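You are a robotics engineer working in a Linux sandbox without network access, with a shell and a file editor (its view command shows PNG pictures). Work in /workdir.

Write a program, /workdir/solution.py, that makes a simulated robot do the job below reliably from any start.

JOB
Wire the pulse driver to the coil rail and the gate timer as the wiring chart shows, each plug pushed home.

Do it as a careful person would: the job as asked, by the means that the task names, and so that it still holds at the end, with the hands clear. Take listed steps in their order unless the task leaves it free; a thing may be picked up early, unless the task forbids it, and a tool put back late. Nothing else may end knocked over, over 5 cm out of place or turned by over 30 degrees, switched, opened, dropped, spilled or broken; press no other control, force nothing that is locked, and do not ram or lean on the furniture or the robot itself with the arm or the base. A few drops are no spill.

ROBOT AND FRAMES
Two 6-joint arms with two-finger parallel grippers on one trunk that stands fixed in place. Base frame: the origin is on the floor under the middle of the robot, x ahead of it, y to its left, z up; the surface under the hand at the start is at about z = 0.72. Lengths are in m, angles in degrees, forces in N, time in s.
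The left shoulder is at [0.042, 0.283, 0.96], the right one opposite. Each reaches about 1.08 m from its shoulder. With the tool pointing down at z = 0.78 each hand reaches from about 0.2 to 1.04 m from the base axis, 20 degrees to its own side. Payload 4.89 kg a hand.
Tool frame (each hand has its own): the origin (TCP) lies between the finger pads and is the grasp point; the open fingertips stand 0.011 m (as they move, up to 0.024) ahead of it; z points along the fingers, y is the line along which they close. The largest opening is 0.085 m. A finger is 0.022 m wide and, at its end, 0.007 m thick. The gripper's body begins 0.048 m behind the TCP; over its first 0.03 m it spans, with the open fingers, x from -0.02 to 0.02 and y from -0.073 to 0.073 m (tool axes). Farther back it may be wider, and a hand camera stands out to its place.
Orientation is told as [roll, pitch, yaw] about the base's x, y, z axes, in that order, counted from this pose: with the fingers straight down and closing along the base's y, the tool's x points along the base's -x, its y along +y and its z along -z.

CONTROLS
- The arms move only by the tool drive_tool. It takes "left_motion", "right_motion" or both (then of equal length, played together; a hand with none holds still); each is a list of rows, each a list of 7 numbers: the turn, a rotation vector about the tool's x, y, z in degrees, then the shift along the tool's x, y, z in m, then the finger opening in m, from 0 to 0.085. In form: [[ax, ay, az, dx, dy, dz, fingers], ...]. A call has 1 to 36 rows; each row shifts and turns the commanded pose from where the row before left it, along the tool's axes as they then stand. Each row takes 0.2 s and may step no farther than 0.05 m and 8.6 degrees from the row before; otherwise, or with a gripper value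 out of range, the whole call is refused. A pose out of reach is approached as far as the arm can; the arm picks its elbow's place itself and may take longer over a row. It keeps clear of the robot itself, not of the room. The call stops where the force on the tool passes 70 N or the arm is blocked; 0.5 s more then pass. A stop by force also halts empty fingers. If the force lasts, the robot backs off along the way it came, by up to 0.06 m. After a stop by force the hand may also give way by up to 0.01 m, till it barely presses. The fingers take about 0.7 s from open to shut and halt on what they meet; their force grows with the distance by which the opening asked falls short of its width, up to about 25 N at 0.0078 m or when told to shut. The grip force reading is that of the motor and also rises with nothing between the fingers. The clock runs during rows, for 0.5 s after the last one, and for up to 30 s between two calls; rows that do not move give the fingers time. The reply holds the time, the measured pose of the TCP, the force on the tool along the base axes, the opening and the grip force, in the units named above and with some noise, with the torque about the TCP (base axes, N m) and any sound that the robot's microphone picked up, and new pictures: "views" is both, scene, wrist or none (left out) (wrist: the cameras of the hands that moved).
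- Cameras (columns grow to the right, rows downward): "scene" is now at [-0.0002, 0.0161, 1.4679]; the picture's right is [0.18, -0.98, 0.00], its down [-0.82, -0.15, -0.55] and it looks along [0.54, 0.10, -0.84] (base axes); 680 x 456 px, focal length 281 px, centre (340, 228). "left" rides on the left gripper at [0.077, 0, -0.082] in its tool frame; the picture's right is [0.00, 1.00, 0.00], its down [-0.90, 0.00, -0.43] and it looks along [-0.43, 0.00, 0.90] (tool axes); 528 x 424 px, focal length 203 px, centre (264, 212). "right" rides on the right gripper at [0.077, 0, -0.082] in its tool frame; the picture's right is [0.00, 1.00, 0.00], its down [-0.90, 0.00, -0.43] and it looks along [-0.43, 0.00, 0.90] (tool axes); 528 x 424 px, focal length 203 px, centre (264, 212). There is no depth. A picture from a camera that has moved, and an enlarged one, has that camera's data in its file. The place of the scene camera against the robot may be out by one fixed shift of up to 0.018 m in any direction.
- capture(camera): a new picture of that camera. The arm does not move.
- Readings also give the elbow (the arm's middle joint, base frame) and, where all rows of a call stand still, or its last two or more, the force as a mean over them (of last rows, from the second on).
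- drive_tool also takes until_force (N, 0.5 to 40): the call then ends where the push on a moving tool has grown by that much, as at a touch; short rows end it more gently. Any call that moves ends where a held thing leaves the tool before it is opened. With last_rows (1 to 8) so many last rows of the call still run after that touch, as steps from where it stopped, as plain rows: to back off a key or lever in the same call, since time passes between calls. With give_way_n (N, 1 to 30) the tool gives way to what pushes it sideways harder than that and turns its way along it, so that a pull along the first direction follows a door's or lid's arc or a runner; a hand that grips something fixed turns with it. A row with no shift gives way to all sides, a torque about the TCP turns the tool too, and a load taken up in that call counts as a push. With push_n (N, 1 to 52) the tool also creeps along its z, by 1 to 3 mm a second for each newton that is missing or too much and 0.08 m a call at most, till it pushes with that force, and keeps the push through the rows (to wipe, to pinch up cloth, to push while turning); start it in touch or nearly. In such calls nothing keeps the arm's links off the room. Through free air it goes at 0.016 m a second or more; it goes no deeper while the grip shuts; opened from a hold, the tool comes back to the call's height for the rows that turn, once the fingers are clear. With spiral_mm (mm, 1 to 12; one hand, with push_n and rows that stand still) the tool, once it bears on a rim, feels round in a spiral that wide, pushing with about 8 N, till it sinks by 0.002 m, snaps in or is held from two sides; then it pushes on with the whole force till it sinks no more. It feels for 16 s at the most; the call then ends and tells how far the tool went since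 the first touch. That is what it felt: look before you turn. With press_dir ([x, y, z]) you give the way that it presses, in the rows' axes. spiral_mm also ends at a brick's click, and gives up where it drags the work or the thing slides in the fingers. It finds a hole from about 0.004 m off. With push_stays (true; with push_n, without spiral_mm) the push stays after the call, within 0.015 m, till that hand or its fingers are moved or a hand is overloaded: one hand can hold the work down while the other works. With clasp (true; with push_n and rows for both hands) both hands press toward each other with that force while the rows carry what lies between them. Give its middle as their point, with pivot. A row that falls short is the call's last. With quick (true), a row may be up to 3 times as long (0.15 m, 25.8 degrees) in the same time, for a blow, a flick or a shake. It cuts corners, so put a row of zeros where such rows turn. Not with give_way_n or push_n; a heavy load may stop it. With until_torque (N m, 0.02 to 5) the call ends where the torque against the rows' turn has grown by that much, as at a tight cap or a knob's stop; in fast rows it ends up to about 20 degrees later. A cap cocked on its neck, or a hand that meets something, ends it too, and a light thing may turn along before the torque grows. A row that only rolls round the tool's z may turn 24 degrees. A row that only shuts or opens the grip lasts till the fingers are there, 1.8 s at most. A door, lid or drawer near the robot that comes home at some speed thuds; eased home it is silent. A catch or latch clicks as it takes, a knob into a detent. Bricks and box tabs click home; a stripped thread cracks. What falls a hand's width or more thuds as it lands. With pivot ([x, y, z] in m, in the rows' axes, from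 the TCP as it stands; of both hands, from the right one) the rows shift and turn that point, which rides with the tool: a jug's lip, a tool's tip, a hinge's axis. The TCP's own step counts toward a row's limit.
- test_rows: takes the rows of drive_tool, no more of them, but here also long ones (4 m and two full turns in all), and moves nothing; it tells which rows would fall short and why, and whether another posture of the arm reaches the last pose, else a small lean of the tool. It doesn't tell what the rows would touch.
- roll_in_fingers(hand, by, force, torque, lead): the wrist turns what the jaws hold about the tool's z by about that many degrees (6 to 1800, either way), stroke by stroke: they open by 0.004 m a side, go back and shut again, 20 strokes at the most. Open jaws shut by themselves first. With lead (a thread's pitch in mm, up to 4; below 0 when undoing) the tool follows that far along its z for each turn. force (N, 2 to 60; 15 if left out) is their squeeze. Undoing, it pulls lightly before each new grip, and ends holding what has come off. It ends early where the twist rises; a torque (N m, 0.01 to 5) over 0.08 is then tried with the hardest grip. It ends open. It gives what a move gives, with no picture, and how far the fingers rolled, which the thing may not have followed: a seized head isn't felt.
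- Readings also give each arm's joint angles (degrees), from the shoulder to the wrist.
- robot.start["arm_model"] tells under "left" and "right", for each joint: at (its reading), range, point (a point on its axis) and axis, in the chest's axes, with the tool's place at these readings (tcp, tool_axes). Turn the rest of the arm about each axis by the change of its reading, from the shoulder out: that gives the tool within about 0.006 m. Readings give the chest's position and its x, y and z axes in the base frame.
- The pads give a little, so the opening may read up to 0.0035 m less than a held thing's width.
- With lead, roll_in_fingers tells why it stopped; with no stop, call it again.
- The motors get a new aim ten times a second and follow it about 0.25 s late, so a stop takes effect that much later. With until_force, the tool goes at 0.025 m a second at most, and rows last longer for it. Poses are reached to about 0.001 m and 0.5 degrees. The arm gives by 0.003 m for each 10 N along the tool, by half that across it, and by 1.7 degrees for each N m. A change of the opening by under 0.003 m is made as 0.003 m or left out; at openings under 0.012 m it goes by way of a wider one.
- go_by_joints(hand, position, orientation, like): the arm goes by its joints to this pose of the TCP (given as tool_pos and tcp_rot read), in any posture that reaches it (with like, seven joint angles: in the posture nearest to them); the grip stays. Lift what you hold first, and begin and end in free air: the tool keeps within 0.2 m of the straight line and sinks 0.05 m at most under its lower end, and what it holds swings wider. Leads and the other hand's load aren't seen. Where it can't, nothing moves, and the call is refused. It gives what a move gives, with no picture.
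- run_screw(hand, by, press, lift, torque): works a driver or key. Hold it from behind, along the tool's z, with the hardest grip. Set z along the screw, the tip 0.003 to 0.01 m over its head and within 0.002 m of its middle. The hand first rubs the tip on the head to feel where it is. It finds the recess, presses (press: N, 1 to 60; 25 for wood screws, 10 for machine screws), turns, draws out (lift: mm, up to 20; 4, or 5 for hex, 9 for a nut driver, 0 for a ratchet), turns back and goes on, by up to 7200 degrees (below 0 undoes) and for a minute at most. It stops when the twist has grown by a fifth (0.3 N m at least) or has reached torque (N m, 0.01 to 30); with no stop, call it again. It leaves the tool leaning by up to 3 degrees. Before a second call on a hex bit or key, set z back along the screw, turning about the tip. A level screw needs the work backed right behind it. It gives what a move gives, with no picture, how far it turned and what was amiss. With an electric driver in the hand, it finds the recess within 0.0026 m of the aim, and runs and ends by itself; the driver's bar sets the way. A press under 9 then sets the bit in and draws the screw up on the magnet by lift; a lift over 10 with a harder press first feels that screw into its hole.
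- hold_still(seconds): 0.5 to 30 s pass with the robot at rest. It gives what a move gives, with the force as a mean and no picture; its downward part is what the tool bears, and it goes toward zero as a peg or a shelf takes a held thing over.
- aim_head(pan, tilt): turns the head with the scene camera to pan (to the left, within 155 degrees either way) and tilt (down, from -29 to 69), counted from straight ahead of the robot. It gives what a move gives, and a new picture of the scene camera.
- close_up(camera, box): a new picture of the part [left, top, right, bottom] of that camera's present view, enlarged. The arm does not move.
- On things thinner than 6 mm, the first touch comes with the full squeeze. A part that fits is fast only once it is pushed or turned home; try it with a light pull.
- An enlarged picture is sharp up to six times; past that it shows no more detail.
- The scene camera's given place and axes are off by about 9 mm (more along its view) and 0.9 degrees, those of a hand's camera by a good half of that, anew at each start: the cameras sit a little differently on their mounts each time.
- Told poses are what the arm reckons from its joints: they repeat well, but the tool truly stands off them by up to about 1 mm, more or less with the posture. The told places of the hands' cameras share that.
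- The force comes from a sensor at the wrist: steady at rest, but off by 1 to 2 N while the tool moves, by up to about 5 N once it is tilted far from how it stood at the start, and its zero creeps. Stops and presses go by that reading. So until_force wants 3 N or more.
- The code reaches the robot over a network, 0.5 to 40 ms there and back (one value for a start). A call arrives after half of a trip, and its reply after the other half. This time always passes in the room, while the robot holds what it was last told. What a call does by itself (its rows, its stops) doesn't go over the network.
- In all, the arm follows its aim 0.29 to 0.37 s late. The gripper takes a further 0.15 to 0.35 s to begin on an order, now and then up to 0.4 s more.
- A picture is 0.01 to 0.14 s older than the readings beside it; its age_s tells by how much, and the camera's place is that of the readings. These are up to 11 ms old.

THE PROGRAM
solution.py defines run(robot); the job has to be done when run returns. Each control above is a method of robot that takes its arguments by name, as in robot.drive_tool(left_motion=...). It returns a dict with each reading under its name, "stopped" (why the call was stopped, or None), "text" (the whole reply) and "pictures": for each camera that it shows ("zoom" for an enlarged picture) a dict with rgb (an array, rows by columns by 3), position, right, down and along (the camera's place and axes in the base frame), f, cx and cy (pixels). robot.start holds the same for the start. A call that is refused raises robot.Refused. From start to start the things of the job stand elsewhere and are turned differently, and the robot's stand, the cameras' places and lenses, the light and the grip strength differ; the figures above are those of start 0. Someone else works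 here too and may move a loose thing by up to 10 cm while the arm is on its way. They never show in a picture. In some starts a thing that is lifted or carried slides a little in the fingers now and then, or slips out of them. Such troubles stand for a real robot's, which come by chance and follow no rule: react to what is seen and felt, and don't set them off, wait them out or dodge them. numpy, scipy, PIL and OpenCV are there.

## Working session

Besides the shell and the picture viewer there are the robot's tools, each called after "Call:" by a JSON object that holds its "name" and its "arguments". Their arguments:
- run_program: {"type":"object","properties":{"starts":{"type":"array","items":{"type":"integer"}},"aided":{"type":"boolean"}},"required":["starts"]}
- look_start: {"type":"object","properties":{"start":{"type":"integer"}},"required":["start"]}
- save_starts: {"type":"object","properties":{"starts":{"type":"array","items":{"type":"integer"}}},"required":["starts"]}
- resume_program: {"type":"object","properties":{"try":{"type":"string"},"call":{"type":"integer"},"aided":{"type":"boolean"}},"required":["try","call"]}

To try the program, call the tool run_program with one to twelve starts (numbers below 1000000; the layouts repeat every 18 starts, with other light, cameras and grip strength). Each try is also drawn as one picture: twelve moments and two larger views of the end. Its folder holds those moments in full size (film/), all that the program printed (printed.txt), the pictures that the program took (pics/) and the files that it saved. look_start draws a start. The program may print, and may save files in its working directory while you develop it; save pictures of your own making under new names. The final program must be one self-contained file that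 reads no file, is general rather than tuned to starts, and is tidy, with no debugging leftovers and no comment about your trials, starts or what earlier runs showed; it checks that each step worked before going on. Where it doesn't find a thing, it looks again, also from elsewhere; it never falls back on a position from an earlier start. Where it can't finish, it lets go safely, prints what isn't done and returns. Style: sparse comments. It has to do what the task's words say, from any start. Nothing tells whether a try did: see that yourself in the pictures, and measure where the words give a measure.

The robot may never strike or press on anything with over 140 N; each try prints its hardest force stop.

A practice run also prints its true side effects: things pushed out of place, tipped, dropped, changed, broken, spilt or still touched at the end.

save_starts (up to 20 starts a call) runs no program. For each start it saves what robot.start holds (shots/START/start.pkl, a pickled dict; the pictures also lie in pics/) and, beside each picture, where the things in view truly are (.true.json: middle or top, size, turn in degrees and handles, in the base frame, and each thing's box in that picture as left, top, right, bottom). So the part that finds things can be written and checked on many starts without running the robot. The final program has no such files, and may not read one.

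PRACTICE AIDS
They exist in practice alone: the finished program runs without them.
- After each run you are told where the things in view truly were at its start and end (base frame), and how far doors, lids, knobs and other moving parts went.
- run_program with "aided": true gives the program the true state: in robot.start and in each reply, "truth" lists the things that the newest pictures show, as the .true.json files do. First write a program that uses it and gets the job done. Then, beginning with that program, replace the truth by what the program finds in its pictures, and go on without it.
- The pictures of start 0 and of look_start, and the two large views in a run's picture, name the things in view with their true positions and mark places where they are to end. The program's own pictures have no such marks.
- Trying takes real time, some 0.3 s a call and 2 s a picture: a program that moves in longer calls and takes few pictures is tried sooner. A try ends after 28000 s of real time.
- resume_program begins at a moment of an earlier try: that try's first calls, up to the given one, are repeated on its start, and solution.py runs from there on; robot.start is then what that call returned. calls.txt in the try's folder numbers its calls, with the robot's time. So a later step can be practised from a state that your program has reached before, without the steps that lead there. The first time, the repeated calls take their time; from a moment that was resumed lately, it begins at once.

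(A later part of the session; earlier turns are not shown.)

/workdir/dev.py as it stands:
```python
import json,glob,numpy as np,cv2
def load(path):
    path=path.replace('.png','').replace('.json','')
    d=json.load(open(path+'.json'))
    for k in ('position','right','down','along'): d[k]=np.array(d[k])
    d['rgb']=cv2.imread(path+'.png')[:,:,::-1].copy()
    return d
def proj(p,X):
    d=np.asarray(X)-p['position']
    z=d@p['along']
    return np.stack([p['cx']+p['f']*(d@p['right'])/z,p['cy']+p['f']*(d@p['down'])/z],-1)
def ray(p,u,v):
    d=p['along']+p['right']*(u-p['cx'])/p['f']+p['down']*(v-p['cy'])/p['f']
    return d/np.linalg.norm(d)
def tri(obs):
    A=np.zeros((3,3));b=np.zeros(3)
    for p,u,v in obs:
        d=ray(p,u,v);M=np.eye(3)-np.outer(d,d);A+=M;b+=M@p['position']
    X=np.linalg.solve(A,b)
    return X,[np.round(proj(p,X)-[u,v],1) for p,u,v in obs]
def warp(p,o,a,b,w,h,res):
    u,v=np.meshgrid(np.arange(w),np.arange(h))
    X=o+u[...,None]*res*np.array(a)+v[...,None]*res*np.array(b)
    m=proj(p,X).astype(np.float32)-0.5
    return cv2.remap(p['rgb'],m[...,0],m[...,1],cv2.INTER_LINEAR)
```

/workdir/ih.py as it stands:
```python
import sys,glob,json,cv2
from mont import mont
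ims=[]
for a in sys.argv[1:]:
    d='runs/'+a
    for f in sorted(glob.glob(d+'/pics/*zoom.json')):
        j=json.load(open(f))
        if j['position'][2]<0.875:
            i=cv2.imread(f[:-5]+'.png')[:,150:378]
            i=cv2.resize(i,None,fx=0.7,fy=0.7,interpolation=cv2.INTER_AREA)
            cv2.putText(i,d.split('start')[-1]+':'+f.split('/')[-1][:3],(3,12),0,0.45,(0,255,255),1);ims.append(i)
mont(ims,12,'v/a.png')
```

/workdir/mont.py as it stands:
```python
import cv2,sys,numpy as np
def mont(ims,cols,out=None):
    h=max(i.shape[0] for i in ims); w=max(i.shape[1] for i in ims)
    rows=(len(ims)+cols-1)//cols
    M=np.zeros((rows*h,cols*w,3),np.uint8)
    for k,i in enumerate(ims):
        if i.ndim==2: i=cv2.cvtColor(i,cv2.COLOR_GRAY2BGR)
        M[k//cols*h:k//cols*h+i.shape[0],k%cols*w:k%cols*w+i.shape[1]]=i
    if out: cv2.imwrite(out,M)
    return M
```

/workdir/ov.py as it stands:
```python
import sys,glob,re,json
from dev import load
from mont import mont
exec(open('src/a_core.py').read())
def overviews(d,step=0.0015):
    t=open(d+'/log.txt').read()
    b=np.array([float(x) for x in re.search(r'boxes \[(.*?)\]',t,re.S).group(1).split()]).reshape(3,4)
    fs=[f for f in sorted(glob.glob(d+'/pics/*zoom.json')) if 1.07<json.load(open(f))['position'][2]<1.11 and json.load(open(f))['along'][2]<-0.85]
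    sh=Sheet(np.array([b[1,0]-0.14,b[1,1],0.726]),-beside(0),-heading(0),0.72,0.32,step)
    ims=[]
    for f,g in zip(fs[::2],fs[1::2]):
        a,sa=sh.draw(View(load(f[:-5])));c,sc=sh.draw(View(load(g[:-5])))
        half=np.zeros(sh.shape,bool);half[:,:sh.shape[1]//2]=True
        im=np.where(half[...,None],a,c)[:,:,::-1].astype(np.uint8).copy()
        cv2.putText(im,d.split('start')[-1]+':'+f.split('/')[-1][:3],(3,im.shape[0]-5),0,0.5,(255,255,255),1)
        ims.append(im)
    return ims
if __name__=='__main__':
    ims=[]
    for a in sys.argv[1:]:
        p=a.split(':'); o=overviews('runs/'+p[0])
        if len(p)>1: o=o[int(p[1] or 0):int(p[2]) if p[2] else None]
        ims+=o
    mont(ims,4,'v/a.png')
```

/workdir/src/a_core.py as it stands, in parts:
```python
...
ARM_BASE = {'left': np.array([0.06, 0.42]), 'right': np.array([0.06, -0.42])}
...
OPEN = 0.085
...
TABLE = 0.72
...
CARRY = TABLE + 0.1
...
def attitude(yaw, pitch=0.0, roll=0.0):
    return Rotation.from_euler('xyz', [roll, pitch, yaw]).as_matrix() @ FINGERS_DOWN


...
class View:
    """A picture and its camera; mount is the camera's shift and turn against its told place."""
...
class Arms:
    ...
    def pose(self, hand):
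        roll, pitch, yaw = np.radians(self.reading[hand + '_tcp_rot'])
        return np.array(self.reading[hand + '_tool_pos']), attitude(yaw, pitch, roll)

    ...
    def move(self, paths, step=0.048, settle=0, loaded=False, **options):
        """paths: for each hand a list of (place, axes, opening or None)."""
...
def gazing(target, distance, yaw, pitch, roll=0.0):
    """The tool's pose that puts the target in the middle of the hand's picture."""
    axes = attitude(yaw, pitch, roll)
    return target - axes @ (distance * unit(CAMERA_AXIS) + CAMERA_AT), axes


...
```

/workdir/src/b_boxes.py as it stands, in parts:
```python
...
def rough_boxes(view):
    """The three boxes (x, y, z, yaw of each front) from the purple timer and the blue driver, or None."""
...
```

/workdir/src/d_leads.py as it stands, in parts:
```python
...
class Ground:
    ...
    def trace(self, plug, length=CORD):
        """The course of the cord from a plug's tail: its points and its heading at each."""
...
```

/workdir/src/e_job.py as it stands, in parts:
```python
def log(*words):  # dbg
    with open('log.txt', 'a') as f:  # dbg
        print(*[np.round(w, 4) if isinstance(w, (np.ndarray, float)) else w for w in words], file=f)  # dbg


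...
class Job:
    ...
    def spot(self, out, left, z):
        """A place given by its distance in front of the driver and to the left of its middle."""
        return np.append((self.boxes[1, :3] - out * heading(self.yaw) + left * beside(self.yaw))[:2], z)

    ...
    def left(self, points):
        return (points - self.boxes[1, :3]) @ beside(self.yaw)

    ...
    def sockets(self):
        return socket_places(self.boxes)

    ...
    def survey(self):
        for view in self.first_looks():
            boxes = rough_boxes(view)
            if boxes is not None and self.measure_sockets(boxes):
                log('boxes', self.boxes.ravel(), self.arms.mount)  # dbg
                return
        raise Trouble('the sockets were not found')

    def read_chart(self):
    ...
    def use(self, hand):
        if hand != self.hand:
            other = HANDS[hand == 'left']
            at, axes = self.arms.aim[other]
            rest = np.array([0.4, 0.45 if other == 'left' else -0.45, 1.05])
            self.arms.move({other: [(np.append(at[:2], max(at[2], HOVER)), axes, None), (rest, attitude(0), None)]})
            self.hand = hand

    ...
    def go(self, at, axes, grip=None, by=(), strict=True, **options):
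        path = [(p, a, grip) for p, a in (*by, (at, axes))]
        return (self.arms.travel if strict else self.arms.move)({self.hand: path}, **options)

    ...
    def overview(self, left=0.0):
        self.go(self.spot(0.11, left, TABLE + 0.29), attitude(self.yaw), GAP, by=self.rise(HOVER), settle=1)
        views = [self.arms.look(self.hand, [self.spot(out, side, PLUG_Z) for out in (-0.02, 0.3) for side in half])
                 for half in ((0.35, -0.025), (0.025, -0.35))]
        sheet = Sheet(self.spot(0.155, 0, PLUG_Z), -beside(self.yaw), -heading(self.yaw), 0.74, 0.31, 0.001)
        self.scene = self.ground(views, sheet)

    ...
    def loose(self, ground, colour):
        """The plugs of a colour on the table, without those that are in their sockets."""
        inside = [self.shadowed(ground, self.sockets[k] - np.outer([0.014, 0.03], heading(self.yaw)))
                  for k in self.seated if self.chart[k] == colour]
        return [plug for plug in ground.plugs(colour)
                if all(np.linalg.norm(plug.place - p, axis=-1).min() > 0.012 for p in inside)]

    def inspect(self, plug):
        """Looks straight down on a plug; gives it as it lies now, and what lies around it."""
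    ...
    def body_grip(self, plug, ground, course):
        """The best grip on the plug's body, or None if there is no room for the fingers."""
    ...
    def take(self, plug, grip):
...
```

View /workdir/v/a.png

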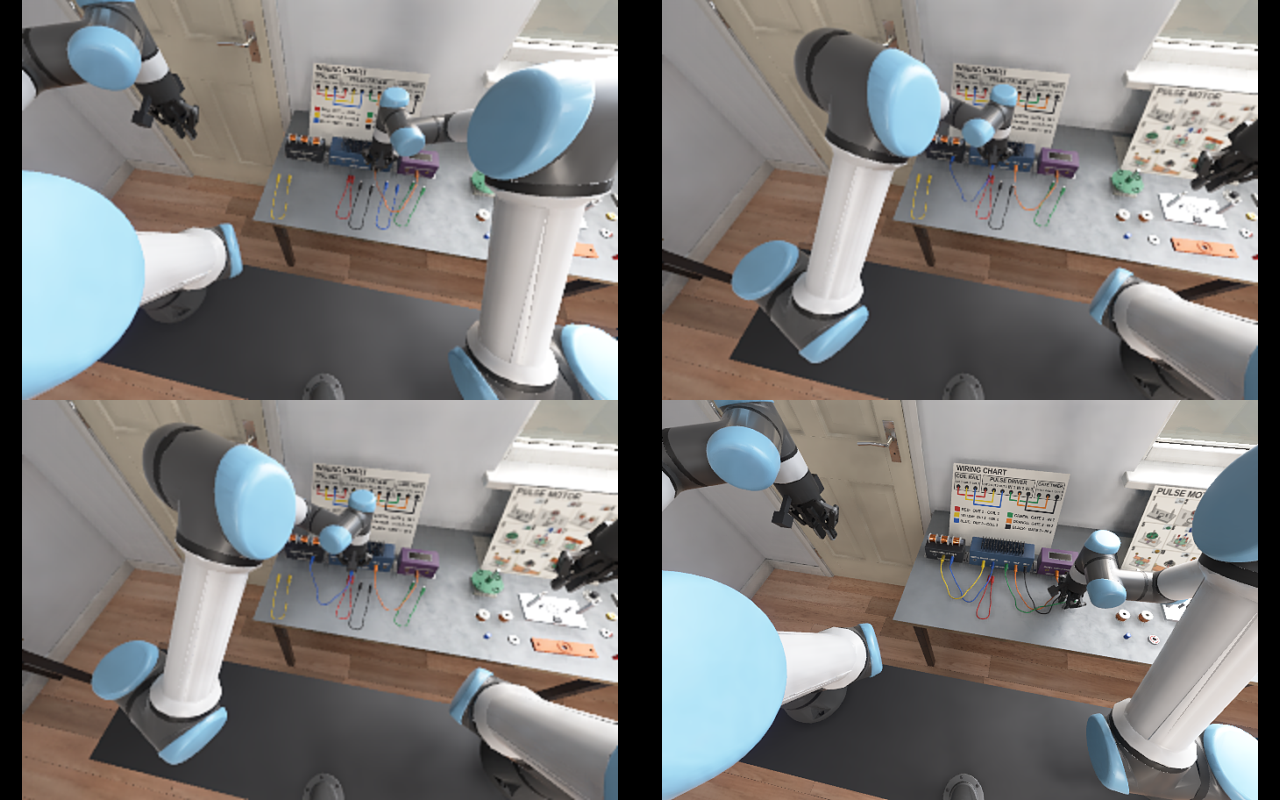

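```bash
cd /workdir && python3 ov.py 008_start2:1:3 008_start2:7:21 008_start3:4:6 008_start3:9:21:
```

```text
(no output)
```

View /workdir/v/a.png

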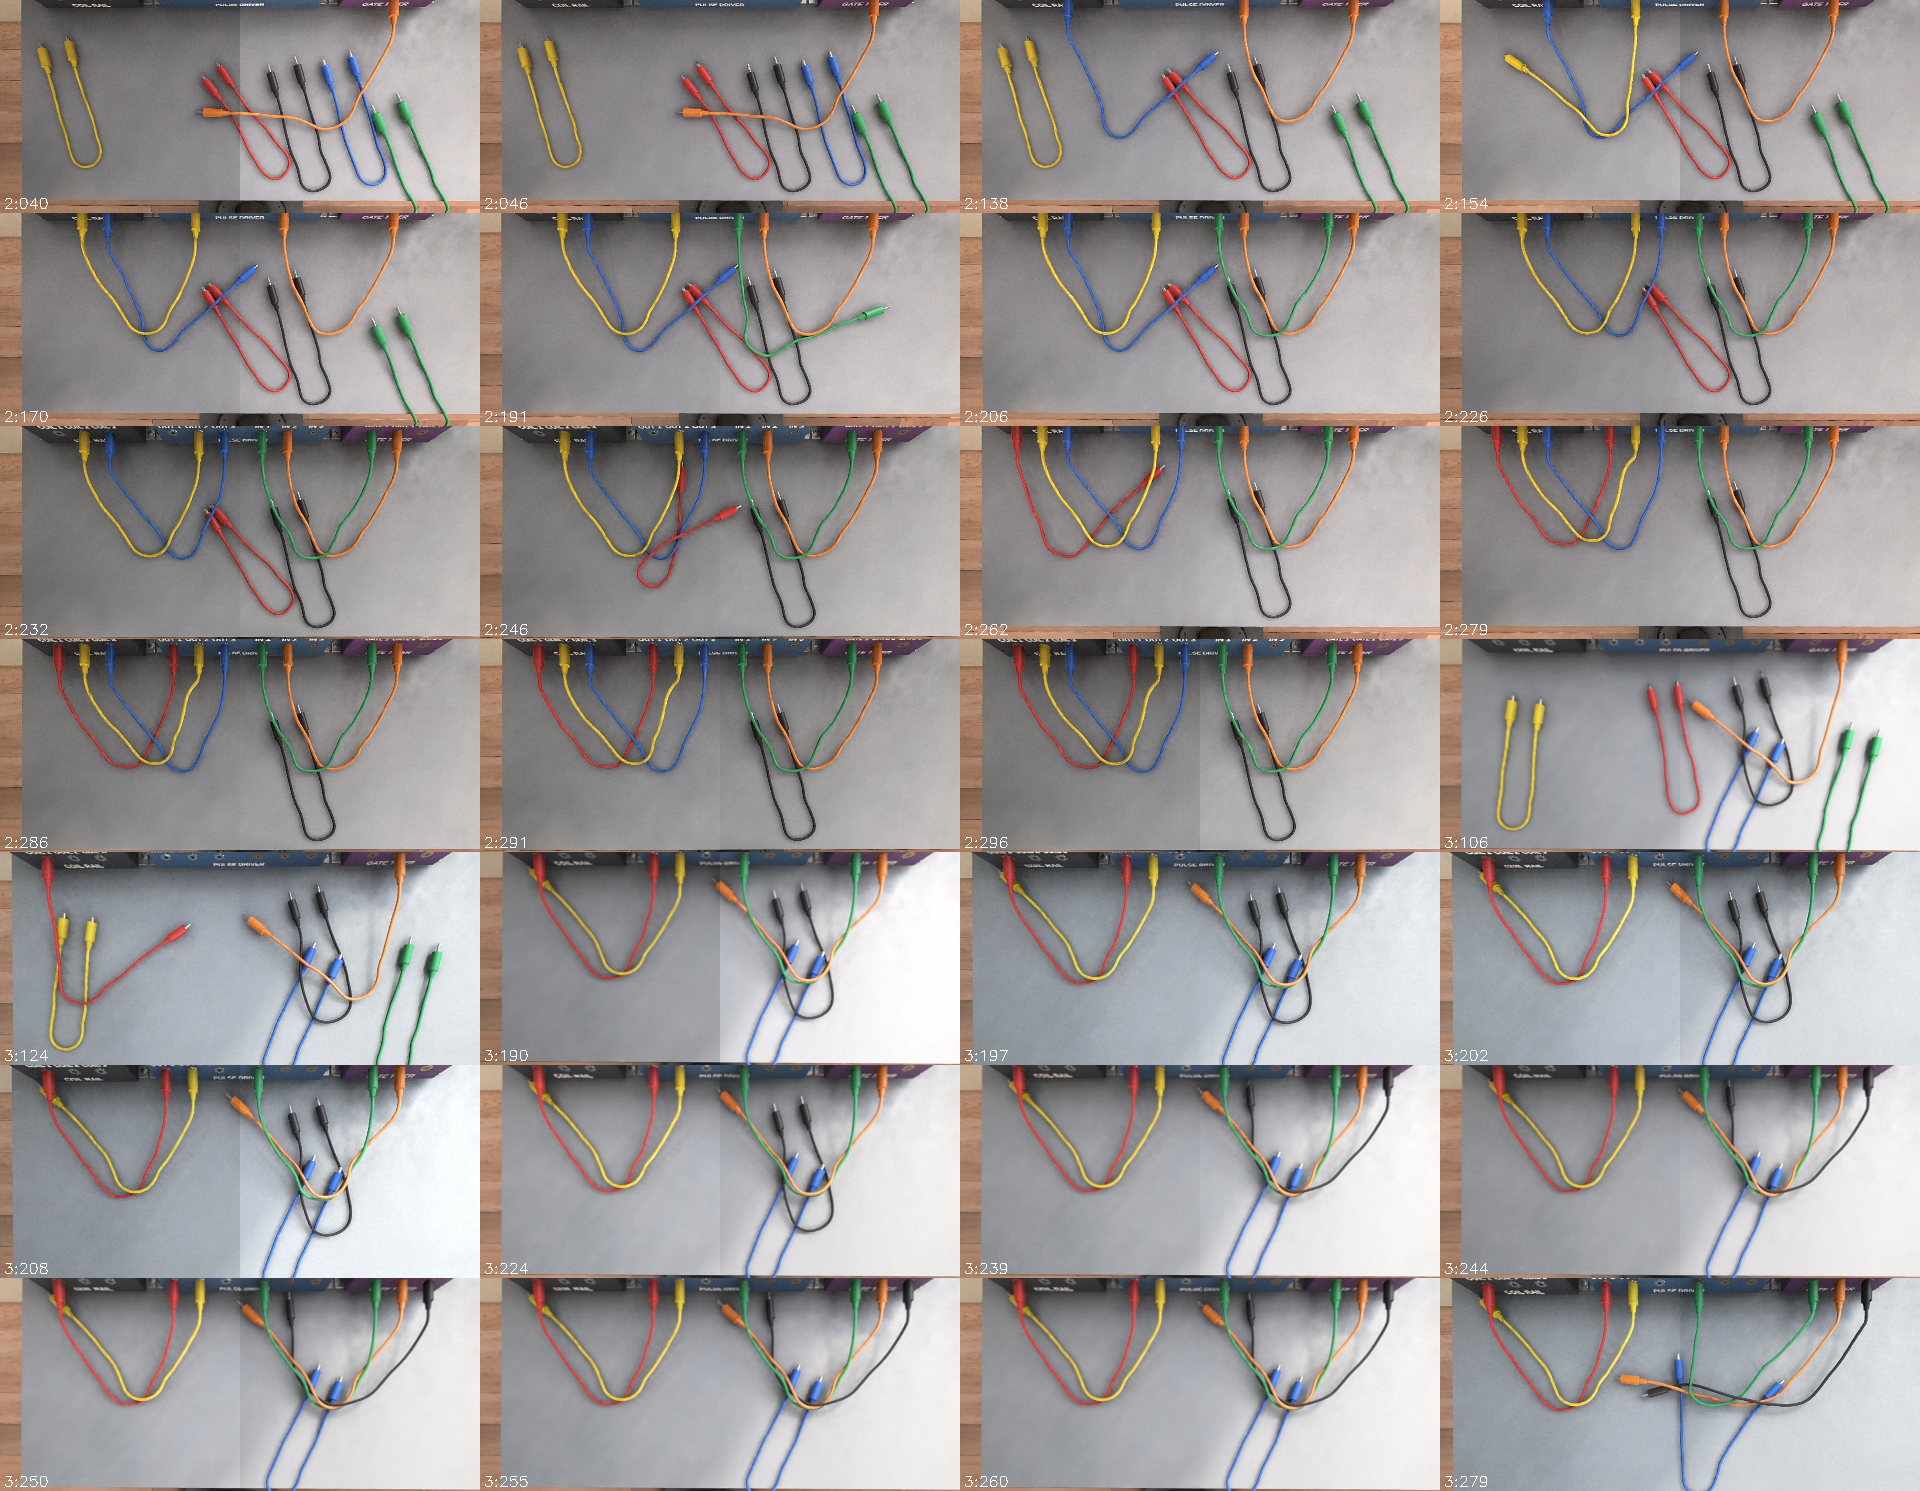

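```bash
cd /workdir && cat build.sh && python3 - <<'E'
import json,glob
for s in range(18):
    t=json.load(open(sorted(glob.glob(f'/workdir/shots/{s}/pics/*right.true.json'))[0]))
    t=t if isinstance(t,list) else t.get('things',t)
    if s==0: print([o['name'] for o in t]); print([o for o in t if 'plug' in o['name']][:1])
    d=[o for o in t if 'driver' in o['name']]
    print(s,[ (o['name'],o.get('centre') or o.get('middle') or o.get('top')) for o in d][:1],end='; ')
E
mkdir -p exp && cat > exp/dangle.py <<'E'


def run(robot):
    job = Job(robot); arms = job.arms
    job.survey(); job.read_chart(); job.use('left'); job.overview()
    plug = min(job.loose(job.scene, 'yellow')[:2], key=lambda p: job.left(p.place))
    plug, ground = job.inspect(plug)
    course = ground.trace(plug, 0.09)[0]
    job.take(plug, job.body_grip(plug, ground, course))
    arms.move({'right': [(*gazing(job.spot(0.15, 0.18, TABLE + 0.15), 0.5, np.radians(45), np.radians(-30)), OPEN)]})
    axes = attitude(job.yaw)
    S = job.sockets[4]
    def tell(tag):
        r = robot.capture(camera='right')
        out = []
        for o in r.get('truth', []):
            if 'yellow' in o['name'] and 'plug' in o['name']:
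                p = np.array(o.get('centre') or o.get('middle'))
                out.append((round(job.out(p), 3), round(job.left(p), 3), round(p[2] - TABLE, 3), o.get('turn')))
        at = arms.pose('left')[0]
        log(tag, np.array([job.out(at), job.left(at), at[2] - TABLE]), out)
    for l, D, h1 in ((0.2, 0.1, 0.3), (0.2, 0.18, 0.3), (0.14, 0.22, 0.3), (0.2, 0.14, 0.24), (0.1, 0.22, 0.24)):
        at = arms.aim['left'][0]
        P = job.spot(D, job.left(S) + l, TABLE + 0.44)
        job.go(P, axes, by=[(np.append(at[:2], TABLE + 0.2), axes)], step=0.03, settle=3)
        tell('top')
        job.go(np.append(P[:2], TABLE + h1), axes, step=0.025, settle=1)
        tell('low')
        job.go(job.spot(0.045, job.left(S), CARRY), axes, step=0.025, settle=1)
        tell('over')
        job.go(job.spot(0.035, job.left(S), S[2] + 0.018), axes, step=0.025, settle=1)
        tell('ready')
E
cat src/a_core.py src/b_boxes.py src/c_sockets.py src/d_leads.py src/e_job.py exp/dangle.py > solution.py
```

```text
#!/bin/bash
cd /workdir
cat src/a_core.py src/b_boxes.py src/c_sockets.py src/d_leads.py src/e_job.py > solution.py
python3 -m py_compile solution.py && wc -l solution.py
['red lead', 'red plug', 'red plug', 'yellow lead', 'yellow plug', 'yellow plug', 'blue lead', 'blue plug', 'blue plug', 'green lead', 'green plug', 'green plug', 'orange lead', 'orange plug', 'orange plug', 'black lead']
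[{'name': 'red plug', 'centre': [0.574, 0.051, 0.726], 'size': [0.012, 0.012, 0.048], 'yaw': -90.0, 'tilt': 90, 'foot_top_z': [0.72, 0.732], 'box': [364, 120, 374, 146]}]
0 []; 1 []; 2 []; 3 []; 4 []; 5 []; 6 []; 7 []; 8 []; 9 []; 10 []; 11 []; 12 []; 13 []; 14 []; 15 []; 16 []; 17 []; 
```

Call:
{"name": "run_program", "arguments": {"starts": [0,5], "aided": true}}

```text
start 0: the program ran to its end; ended at 81 s after 62 calls; force stops 0; side effects: wr yellow b is still touched; picture: runs/009_start0/film.png
truly, at the start (base frame, m): red lead middle [0.47, 0.03, 0.723]; red plug middle [0.574, 0.051, 0.726], turned -90.0 degrees; red plug middle [0.574, 0.009, 0.726], turned -90.0 degrees; yellow lead middle [0.428, 0.255, 0.723]; yellow plug middle [0.529, 0.289, 0.726], turned -83.0 degrees; yellow plug middle [0.534, 0.248, 0.726], turned -83.0 degrees; blue lead middle [0.462, -0.124, 0.723]; blue plug middle [0.569, -0.12, 0.726], turned -99.0 degrees; blue plug middle [0.562, -0.161, 0.726], turned -99.0 degrees; green lead middle [0.48, -0.197, 0.723]; green plug middle [0.587, -0.217, 0.726], turned -112.0 degrees; green plug middle [0.571, -0.255, 0.726], turned -112.0 degrees; orange lead middle [0.477, 0.117, 0.723]; orange plug middle [0.575, 0.162, 0.726], turned -76.0 degrees; orange plug middle [0.585, 0.122, 0.726], turned -76.0 degrees; black lead middle [0.442, -0.032, 0.723]
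truly, at the end (base frame, m): red lead middle [0.47, 0.03, 0.723]; red plug middle [0.574, 0.051, 0.726], turned -90.0 degrees; red plug middle [0.574, 0.009, 0.726], turned -90.0 degrees; yellow lead middle [0.477, 0.085, 0.73]; yellow plug middle [0.547, 0.165, 0.726], turned -78.0 degrees; yellow plug middle [0.6, 0.052, 0.755], turned -90.0 degrees; blue lead middle [0.462, -0.124, 0.723]; blue plug middle [0.569, -0.12, 0.726], turned -99.0 degrees; blue plug middle [0.562, -0.161, 0.726], turned -99.0 degrees; green lead middle [0.48, -0.197, 0.723]; green plug middle [0.587, -0.217, 0.726], turned -112.0 degrees; green plug middle [0.571, -0.255, 0.726], turned -112.0 degrees; orange lead middle [0.478, 0.108, 0.723]; orange plug middle [0.573, 0.159, 0.726], turned -71.0 degrees; orange plug middle [0.585, 0.122, 0.726], turned -75.0 degrees; black lead middle [0.442, -0.032, 0.723]

start 5: the program ran to its end; ended at 82 s after 65 calls; force stops 0; side effects: wr yellow b is still touched; picture: runs/009_start5/film.png
truly, at the start (base frame, m): red lead middle [0.425, -0.054, 0.724]; red plug middle [0.532, -0.041, 0.726], turned -90.0 degrees; red plug middle [0.525, -0.075, 0.726], turned -89.0 degrees; yellow lead middle [0.432, 0.136, 0.723]; yellow plug middle [0.538, 0.143, 0.726], turned -98.0 degrees; yellow plug middle [0.533, 0.102, 0.726], turned -98.0 degrees; blue lead middle [0.461, -0.199, 0.725]; blue plug middle [0.555, -0.239, 0.726], turned -125.0 degrees; blue plug middle [0.54, -0.277, 0.726], turned -126.0 degrees; green lead middle [0.408, -0.393, 0.723]; green plug middle [0.496, -0.329, 0.726], turned -65.0 degrees; green plug middle [0.514, -0.367, 0.726], turned -65.0 degrees; orange lead middle [0.389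, -0.009, 0.724]; orange plug middle [0.486, 0.045, 0.726], turned -71.0 degrees; orange plug middle [0.493, 0.01, 0.726], turned -69.0 degrees; black lead middle [0.421, -0.127, 0.725]
truly, at the end (base frame, m): red lead middle [0.425, -0.054, 0.724]; red plug middle [0.531, -0.041, 0.726], turned -91.0 degrees; red plug middle [0.525, -0.075, 0.726], turned -89.0 degrees; yellow lead middle [0.424, -0.015, 0.729]; yellow plug middle [0.309, 0.031, 0.631], turned 27.0 degrees; yellow plug middle [0.6, -0.049, 0.754], turned -90.0 degrees; blue lead middle [0.461, -0.199, 0.725]; blue plug middle [0.555, -0.239, 0.726], turned -125.0 degrees; blue plug middle [0.54, -0.277, 0.726], turned -126.0 degrees; green lead middle [0.408, -0.393, 0.723]; green plug middle [0.496, -0.329, 0.726], turned -65.0 degrees; green plug middle [0.514, -0.367, 0.726], turned -65.0 degrees; orange lead middle [0.391, -0.016, 0.724]; orange plug middle [0.49, 0.022, 0.726], turned -78.0 degrees; orange plug middle [0.494, 0.008, 0.726], turned -72.0 degrees; black lead middle [0.421, -0.127, 0.725]
```

```bash
cd /workdir && for s in 0 5; do tail -20 runs/009_start$s/log.txt | sed 's/np.float64//g' | cut -c1-140; done; python3 - <<'E'
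import cv2,glob
from mont import mont
fs=sorted(glob.glob('runs/009_start0/pics/*right.png'))[-20:]
mont([cv2.resize(cv2.imread(f)[20:340,90:450],None,fx=1.2,fy=1.2) for f in fs[:12]],4,'v/a.png')
E
```

```text
top [0.1015 0.2614 0.4399] [((0.194), (0.251), (0.099), None), ((0.1), (0.262), (0.423), None)]
low [0.0996 0.2615 0.3002] [((0.205), (0.241), (0.022), None), ((0.098), (0.262), (0.283), None)]
over [0.0432 0.0621 0.0999] [((0.181), (0.364), (-0.009), None), ((0.041), (0.062), (0.082), None)]
ready [0.0349 0.0621 0.0512] [((0.181), (0.364), (-0.007), None), ((0.033), (0.062), (0.034), None)]
top [0.1807 0.2616 0.44  ] [((0.179), (0.305), (0.098), None), ((0.18), (0.262), (0.422), None)]
low [0.1811 0.2614 0.3004] [((0.222), (0.284), (0.016), None), ((0.18), (0.262), (0.283), None)]
over [0.0453 0.0617 0.0995] [((0.165), (0.364), (-0.009), None), ((0.043), (0.062), (0.082), None)]
ready [0.0349 0.0623 0.0517] [((0.165), (0.364), (-0.009), None), ((0.033), (0.062), (0.034), None)]
top [0.2199 0.2013 0.4407] [((0.304), (0.191), (0.092), None), ((0.219), (0.201), (0.423), None)]
low [0.2199 0.2019 0.3002] [((0.293), (0.213), (-0.049), None), ((0.218), (0.202), (0.283), None)]
over [0.0444 0.0621 0.0993] [((0.32), (0.159), (-0.086), None), ((0.043), (0.062), (0.082), None)]
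ready [0.0352 0.0627 0.0513] [((0.322), (0.161), (-0.084), None), ((0.033), (0.063), (0.034), None)]
top [0.1395 0.2621 0.4398] [((0.136), (0.268), (0.094), None), ((0.139), (0.263), (0.422), None)]
low [0.1392 0.2625 0.2401] [((0.046), (0.293), (0.011), None), ((0.138), (0.263), (0.222), None)]
over [0.0447 0.0626 0.0997] [((0.025), (0.282), (0.006), None), ((0.043), (0.063), (0.082), None)]
ready [0.0347 0.0621 0.0517] [((0.024), (0.28), (0.006), None), ((0.033), (0.062), (0.034), None)]
top [0.2195 0.1621 0.4403] [((0.225), (0.17), (0.093), None), ((0.218), (0.162), (0.422), None)]
low [0.2194 0.1626 0.2402] [((0.156), (0.17), (0.011), None), ((0.217), (0.162), (0.223), None)]
over [0.0439 0.0625 0.1   ] [((0.086), (0.177), (0.006), None), ((0.042), (0.063), (0.083), None)]
ready [0.0351 0.0619 0.0519] [((0.085), (0.176), (0.006), None), ((0.033), (0.062), (0.035), None)]
top [0.1007 0.2625 0.4401] [((0.212), (0.246), (0.103), None), ((0.101), (0.262), (0.422), None)]
low [0.1    0.2623 0.3008] [((0.217), (0.237), (0.022), None), ((0.1), (0.262), (0.283), None)]
over [0.0451 0.0617 0.1   ] [((0.18), (0.289), (0.006), None), ((0.045), (0.061), (0.082), None)]
ready [0.0343 0.0622 0.0523] [((0.177), (0.289), (0.006), None), ((0.034), (0.062), (0.034), None)]
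top [0.1807 0.2623 0.4397] [((0.248), (0.291), (0.097), None), ((0.181), (0.262), (0.422), None)]
low [0.1806 0.2619 0.2998] [((0.275), (0.256), (0.021), None), ((0.181), (0.262), (0.282), None)]
over [0.0455 0.0618 0.1   ] [((0.226), (0.275), (0.006), None), ((0.045), (0.061), (0.082), None)]
ready [0.035  0.0623 0.0524] [((0.223), (0.276), (0.006), None), ((0.034), (0.062), (0.034), None)]
top [0.2203 0.2019 0.4393] [((0.291), (0.224), (0.096), None), ((0.22), (0.201), (0.421), None)]
low [0.2199 0.2016 0.3   ] [((0.294), (0.192), (0.019), None), ((0.22), (0.201), (0.282), None)]
over [0.0441 0.0623 0.1001] [((0.324), (0.098), (-0.094), None), ((0.044), (0.062), (0.082), None)]
ready [0.0347 0.0627 0.052 ] [((0.326), (0.111), (-0.093), None), ((0.034), (0.062), (0.034), None)]
top [0.1406 0.2619 0.4401] [((0.102), (0.26), (0.107), None), ((0.141), (0.261), (0.422), None)]
low [0.141 0.262 0.24 ] [((0.163), (0.259), (0.011), None), ((0.141), (0.262), (0.222), None)]
over [0.0448 0.0618 0.1   ] [((0.062), (0.366), (-0.016), None), ((0.044), (0.061), (0.082), None)]
ready [0.0345 0.0627 0.0517] [((0.062), (0.367), (-0.015), None), ((0.034), (0.062), (0.034), None)]
top [0.2204 0.1625 0.4395] [((0.31), (0.162), (0.092), None), ((0.22), (0.162), (0.422), None)]
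low [0.2201 0.1624 0.2396] [((0.296), (0.177), (-0.108), None), ((0.22), (0.161), (0.222), None)]
over [0.0454 0.0616 0.0996] [((0.321), (0.142), (-0.091), None), ((0.045), (0.061), (0.082), None)]
ready [0.0347 0.0621 0.0517] [((0.325), (0.141), (-0.09), None), ((0.034), (0.061), (0.034), None)]
```

View /workdir/v/a.png

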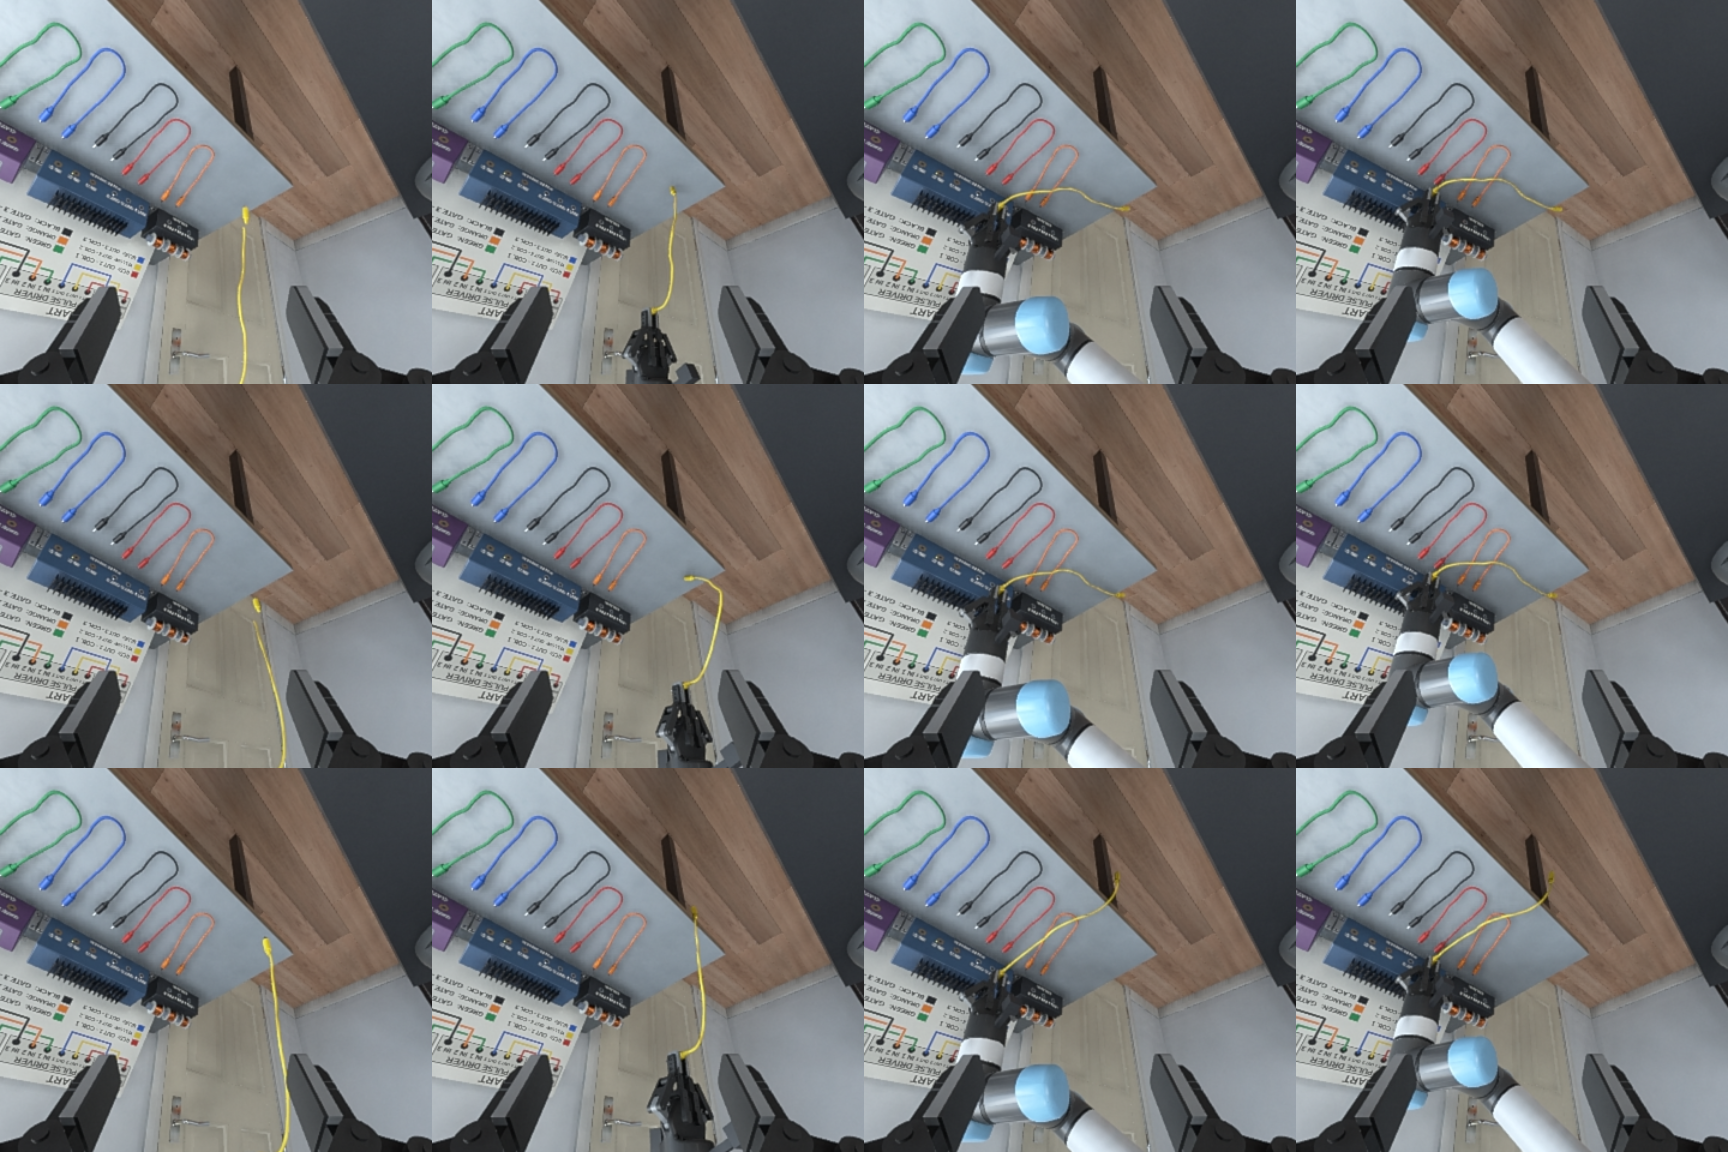

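```bash
cd /workdir && python3 - <<'E'
import json,glob,numpy as np,pickle
exec(''.join(open(f'src/{n}.py').read() for n in ('a_core','b_boxes')))
for s in range(18):
    P={}
    for f in glob.glob(f'shots/{s}/pics/*.true.json'):
        t=json.load(open(f)); t=t if isinstance(t,list) else t.get('things',t)
        for o in t:
            if 'plug' in o['name']: P[tuple(o['centre'])]=o['name']
    st=pickle.load(open(f'shots/{s}/start.pkl','rb'))
    b=rough_boxes(View(st['pictures']['right']))
    A=np.array(list(P))
    dl=np.linalg.norm(A[:,:2]-ARM_BASE['left'],axis=1).max(); dr=np.linalg.norm(A[:,:2]-ARM_BASE['right'],axis=1).max()
    print(s,None if b is None else b[1].round(3),len(A),'y',A[:,1].min(),A[:,1].max(),'x',A[:,0].min(),A[:,0].max(),'reachL %.2f reachR %.2f'%(dl,dr), np.round(st['chest position'],3) if 'chest position' in st else '')
print(st['arm_model']['left'])
E
```

```text
0 [ 0.633  0.006  0.754 -0.02 ] 10 y -0.255 0.289 x 0.529 0.587 reachL 0.85 reachR 0.85 [-0.    0.    0.96]
1 [ 0.622 -0.051  0.754  0.018] 10 y -0.338 0.201 x 0.534 0.584 reachL 0.92 reachR 0.79 [0.   0.   0.96]
2 [0.519 0.039 0.754 0.028] 10 y -0.207 0.339 x 0.363 0.469 reachL 0.70 reachR 0.86 [0.   0.   0.96]
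3 [ 0.621 -0.062  0.754  0.023] 10 y -0.343 0.199 x 0.486 0.57 reachL 0.88 reachR 0.79 [ 0.   -0.    0.96]
4 [ 0.573 -0.152  0.754  0.037] 10 y -0.441 0.121 x 0.43 0.531 reachL 0.94 reachR 0.66 [-0.   -0.    0.96]
5 [ 0.619 -0.107  0.754  0.03 ] 10 y -0.367 0.143 x 0.486 0.555 reachL 0.91 reachR 0.74 [0.   0.   0.96]
6 [0.621 0.043 0.754 0.037] 10 y -0.239 0.354 x 0.501 0.575 reachL 0.80 reachR 0.92 [0.   0.   0.96]
7 [ 0.485 -0.154  0.754 -0.001] 10 y -0.416 0.129 x 0.341 0.395 reachL 0.88 reachR 0.63 [-0.   -0.    0.96]
8 [ 0.531 -0.106  0.754  0.018] 10 y -0.367 0.195 x 0.401 0.472 reachL 0.87 reachR 0.72 [-0.    0.    0.96]
9 [ 0.614 -0.145  0.754 -0.034] 10 y -0.424 0.148 x 0.482 0.565 reachL 0.98 reachR 0.74 [ 0.   -0.    0.96]
10 [ 0.579 -0.054  0.754  0.034] 10 y -0.322 0.196 x 0.402 0.534 reachL 0.86 reachR 0.70 [-0.   -0.    0.96]
11 [0.61  0.016 0.754 0.009] 10 y -0.263 0.274 x 0.462 0.588 reachL 0.80 reachR 0.86 [-0.    0.    0.96]
12 [ 0.577 -0.106  0.754  0.005] 10 y -0.379 0.139 x 0.421 0.533 reachL 0.91 reachR 0.68 [0.   0.   0.96]
13 [ 0.576 -0.109  0.754  0.023] 10 y -0.39 0.147 x 0.427 0.541 reachL 0.93 reachR 0.69 [0.   0.   0.96]
14 [ 0.492 -0.158  0.754 -0.01 ] 10 y -0.413 0.088 x 0.35 0.423 reachL 0.89 reachR 0.59 [0.   0.   0.96]
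15 [ 0.614 -0.013  0.754  0.043] 10 y -0.254 0.3 x 0.454 0.59 reachL 0.78 reachR 0.86 [-0.   -0.    0.96]
16 [ 0.582 -0.058  0.754  0.001] 10 y -0.346 0.227 x 0.452 0.529 reachL 0.86 reachR 0.80 [-0.   -0.    0.96]
17 [ 0.582 -0.051  0.754  0.007] 10 y -0.328 0.194 x 0.399 0.51 reachL 0.85 reachR 0.70 [ 0.   -0.    0.96]
{'at': [-0.27, 12.49, 0.0, 92.55, 105.12, 89.95, -0.24], 'range': [[-170.0, 170.0], [-95.0, 112.0], [0.0, 0.0], [2.0, 164.0], [-66.0, 273.0], [-170.0, 170.0], [-175.0, 175.0]], 'point': [[0.06, 0.42, 0.0], [0.0607, 0.282, 0.0], [0.0607, 0.282, 0.0], [0.1519, 0.4134, 0.4149], [0.5305, 0.4152, 0.3132], [0.5311, 0.2882, 0.3132], [0.6313, 0.2886, 0.2134]], 'axis': [[0.0, 0.0, -1.0], [-0.0047, 1.0, 0.0], [0.0, 0.0, 0.0], [-0.0047, 1.0, 0.0], [0.0047, -1.0, 0.0], [1.0, 0.0047, 0.0014], [-0.0014, 0.0009, 1.0]], 'slides': [False, False, False, False, False, False, False], 'tcp': [0.6315, 0.2885, 0.0713], 'tool_axes': [[-1.0, -0.0006, -0.0014], [-0.0006, 1.0, -0.0009], [0.0014, -0.0009, -1.0]]}
```

```bash
cd /workdir && nproc && sed -n 178,186p src/e_job.py && python3 - <<'E'
import json,glob
seen={}
for f in glob.glob('shots/0/pics/*.true.json'):
    t=json.load(open(f)); t=t if isinstance(t,list) else t.get('things',t)
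    for o in t:
        if 'plug' not in o['name'] and 'lead' not in o['name']: seen[o['name']+str(o.get('centre'))]={k:v for k,v in o.items() if k in('size','foot_top_z','top_z')}
for k,v in seen.items(): print(k,v)
E
python3 ih.py 008_start0
```

```text
2
        yaw = self.yaw + np.clip(wrap(self.facing(plug.yaw) - self.yaw), -1.2, 1.2)
        at = np.append((plug.place + CAMERA_AT[0] * heading(yaw))[:2], HOVER)
        self.go(at, attitude(yaw), GAP, by=self.rise(HOVER), settle=1)
        sheet = Sheet(plug.place - 0.02 * heading(plug.yaw), -beside(yaw), -heading(yaw), 0.2, 0.18, 0.0006)
        ground = self.ground([self.arms.look(self.hand, sheet.points()[::20, ::20])], sheet)
        near = [p for p in self.loose(ground, plug.colour)
                if np.linalg.norm(p.place - plug.place) < 0.018 and abs(wrap(p.yaw - plug.yaw)) < 0.6]
        if not near:
            raise Trouble(f'the {plug.colour} plug is not where it was')
```

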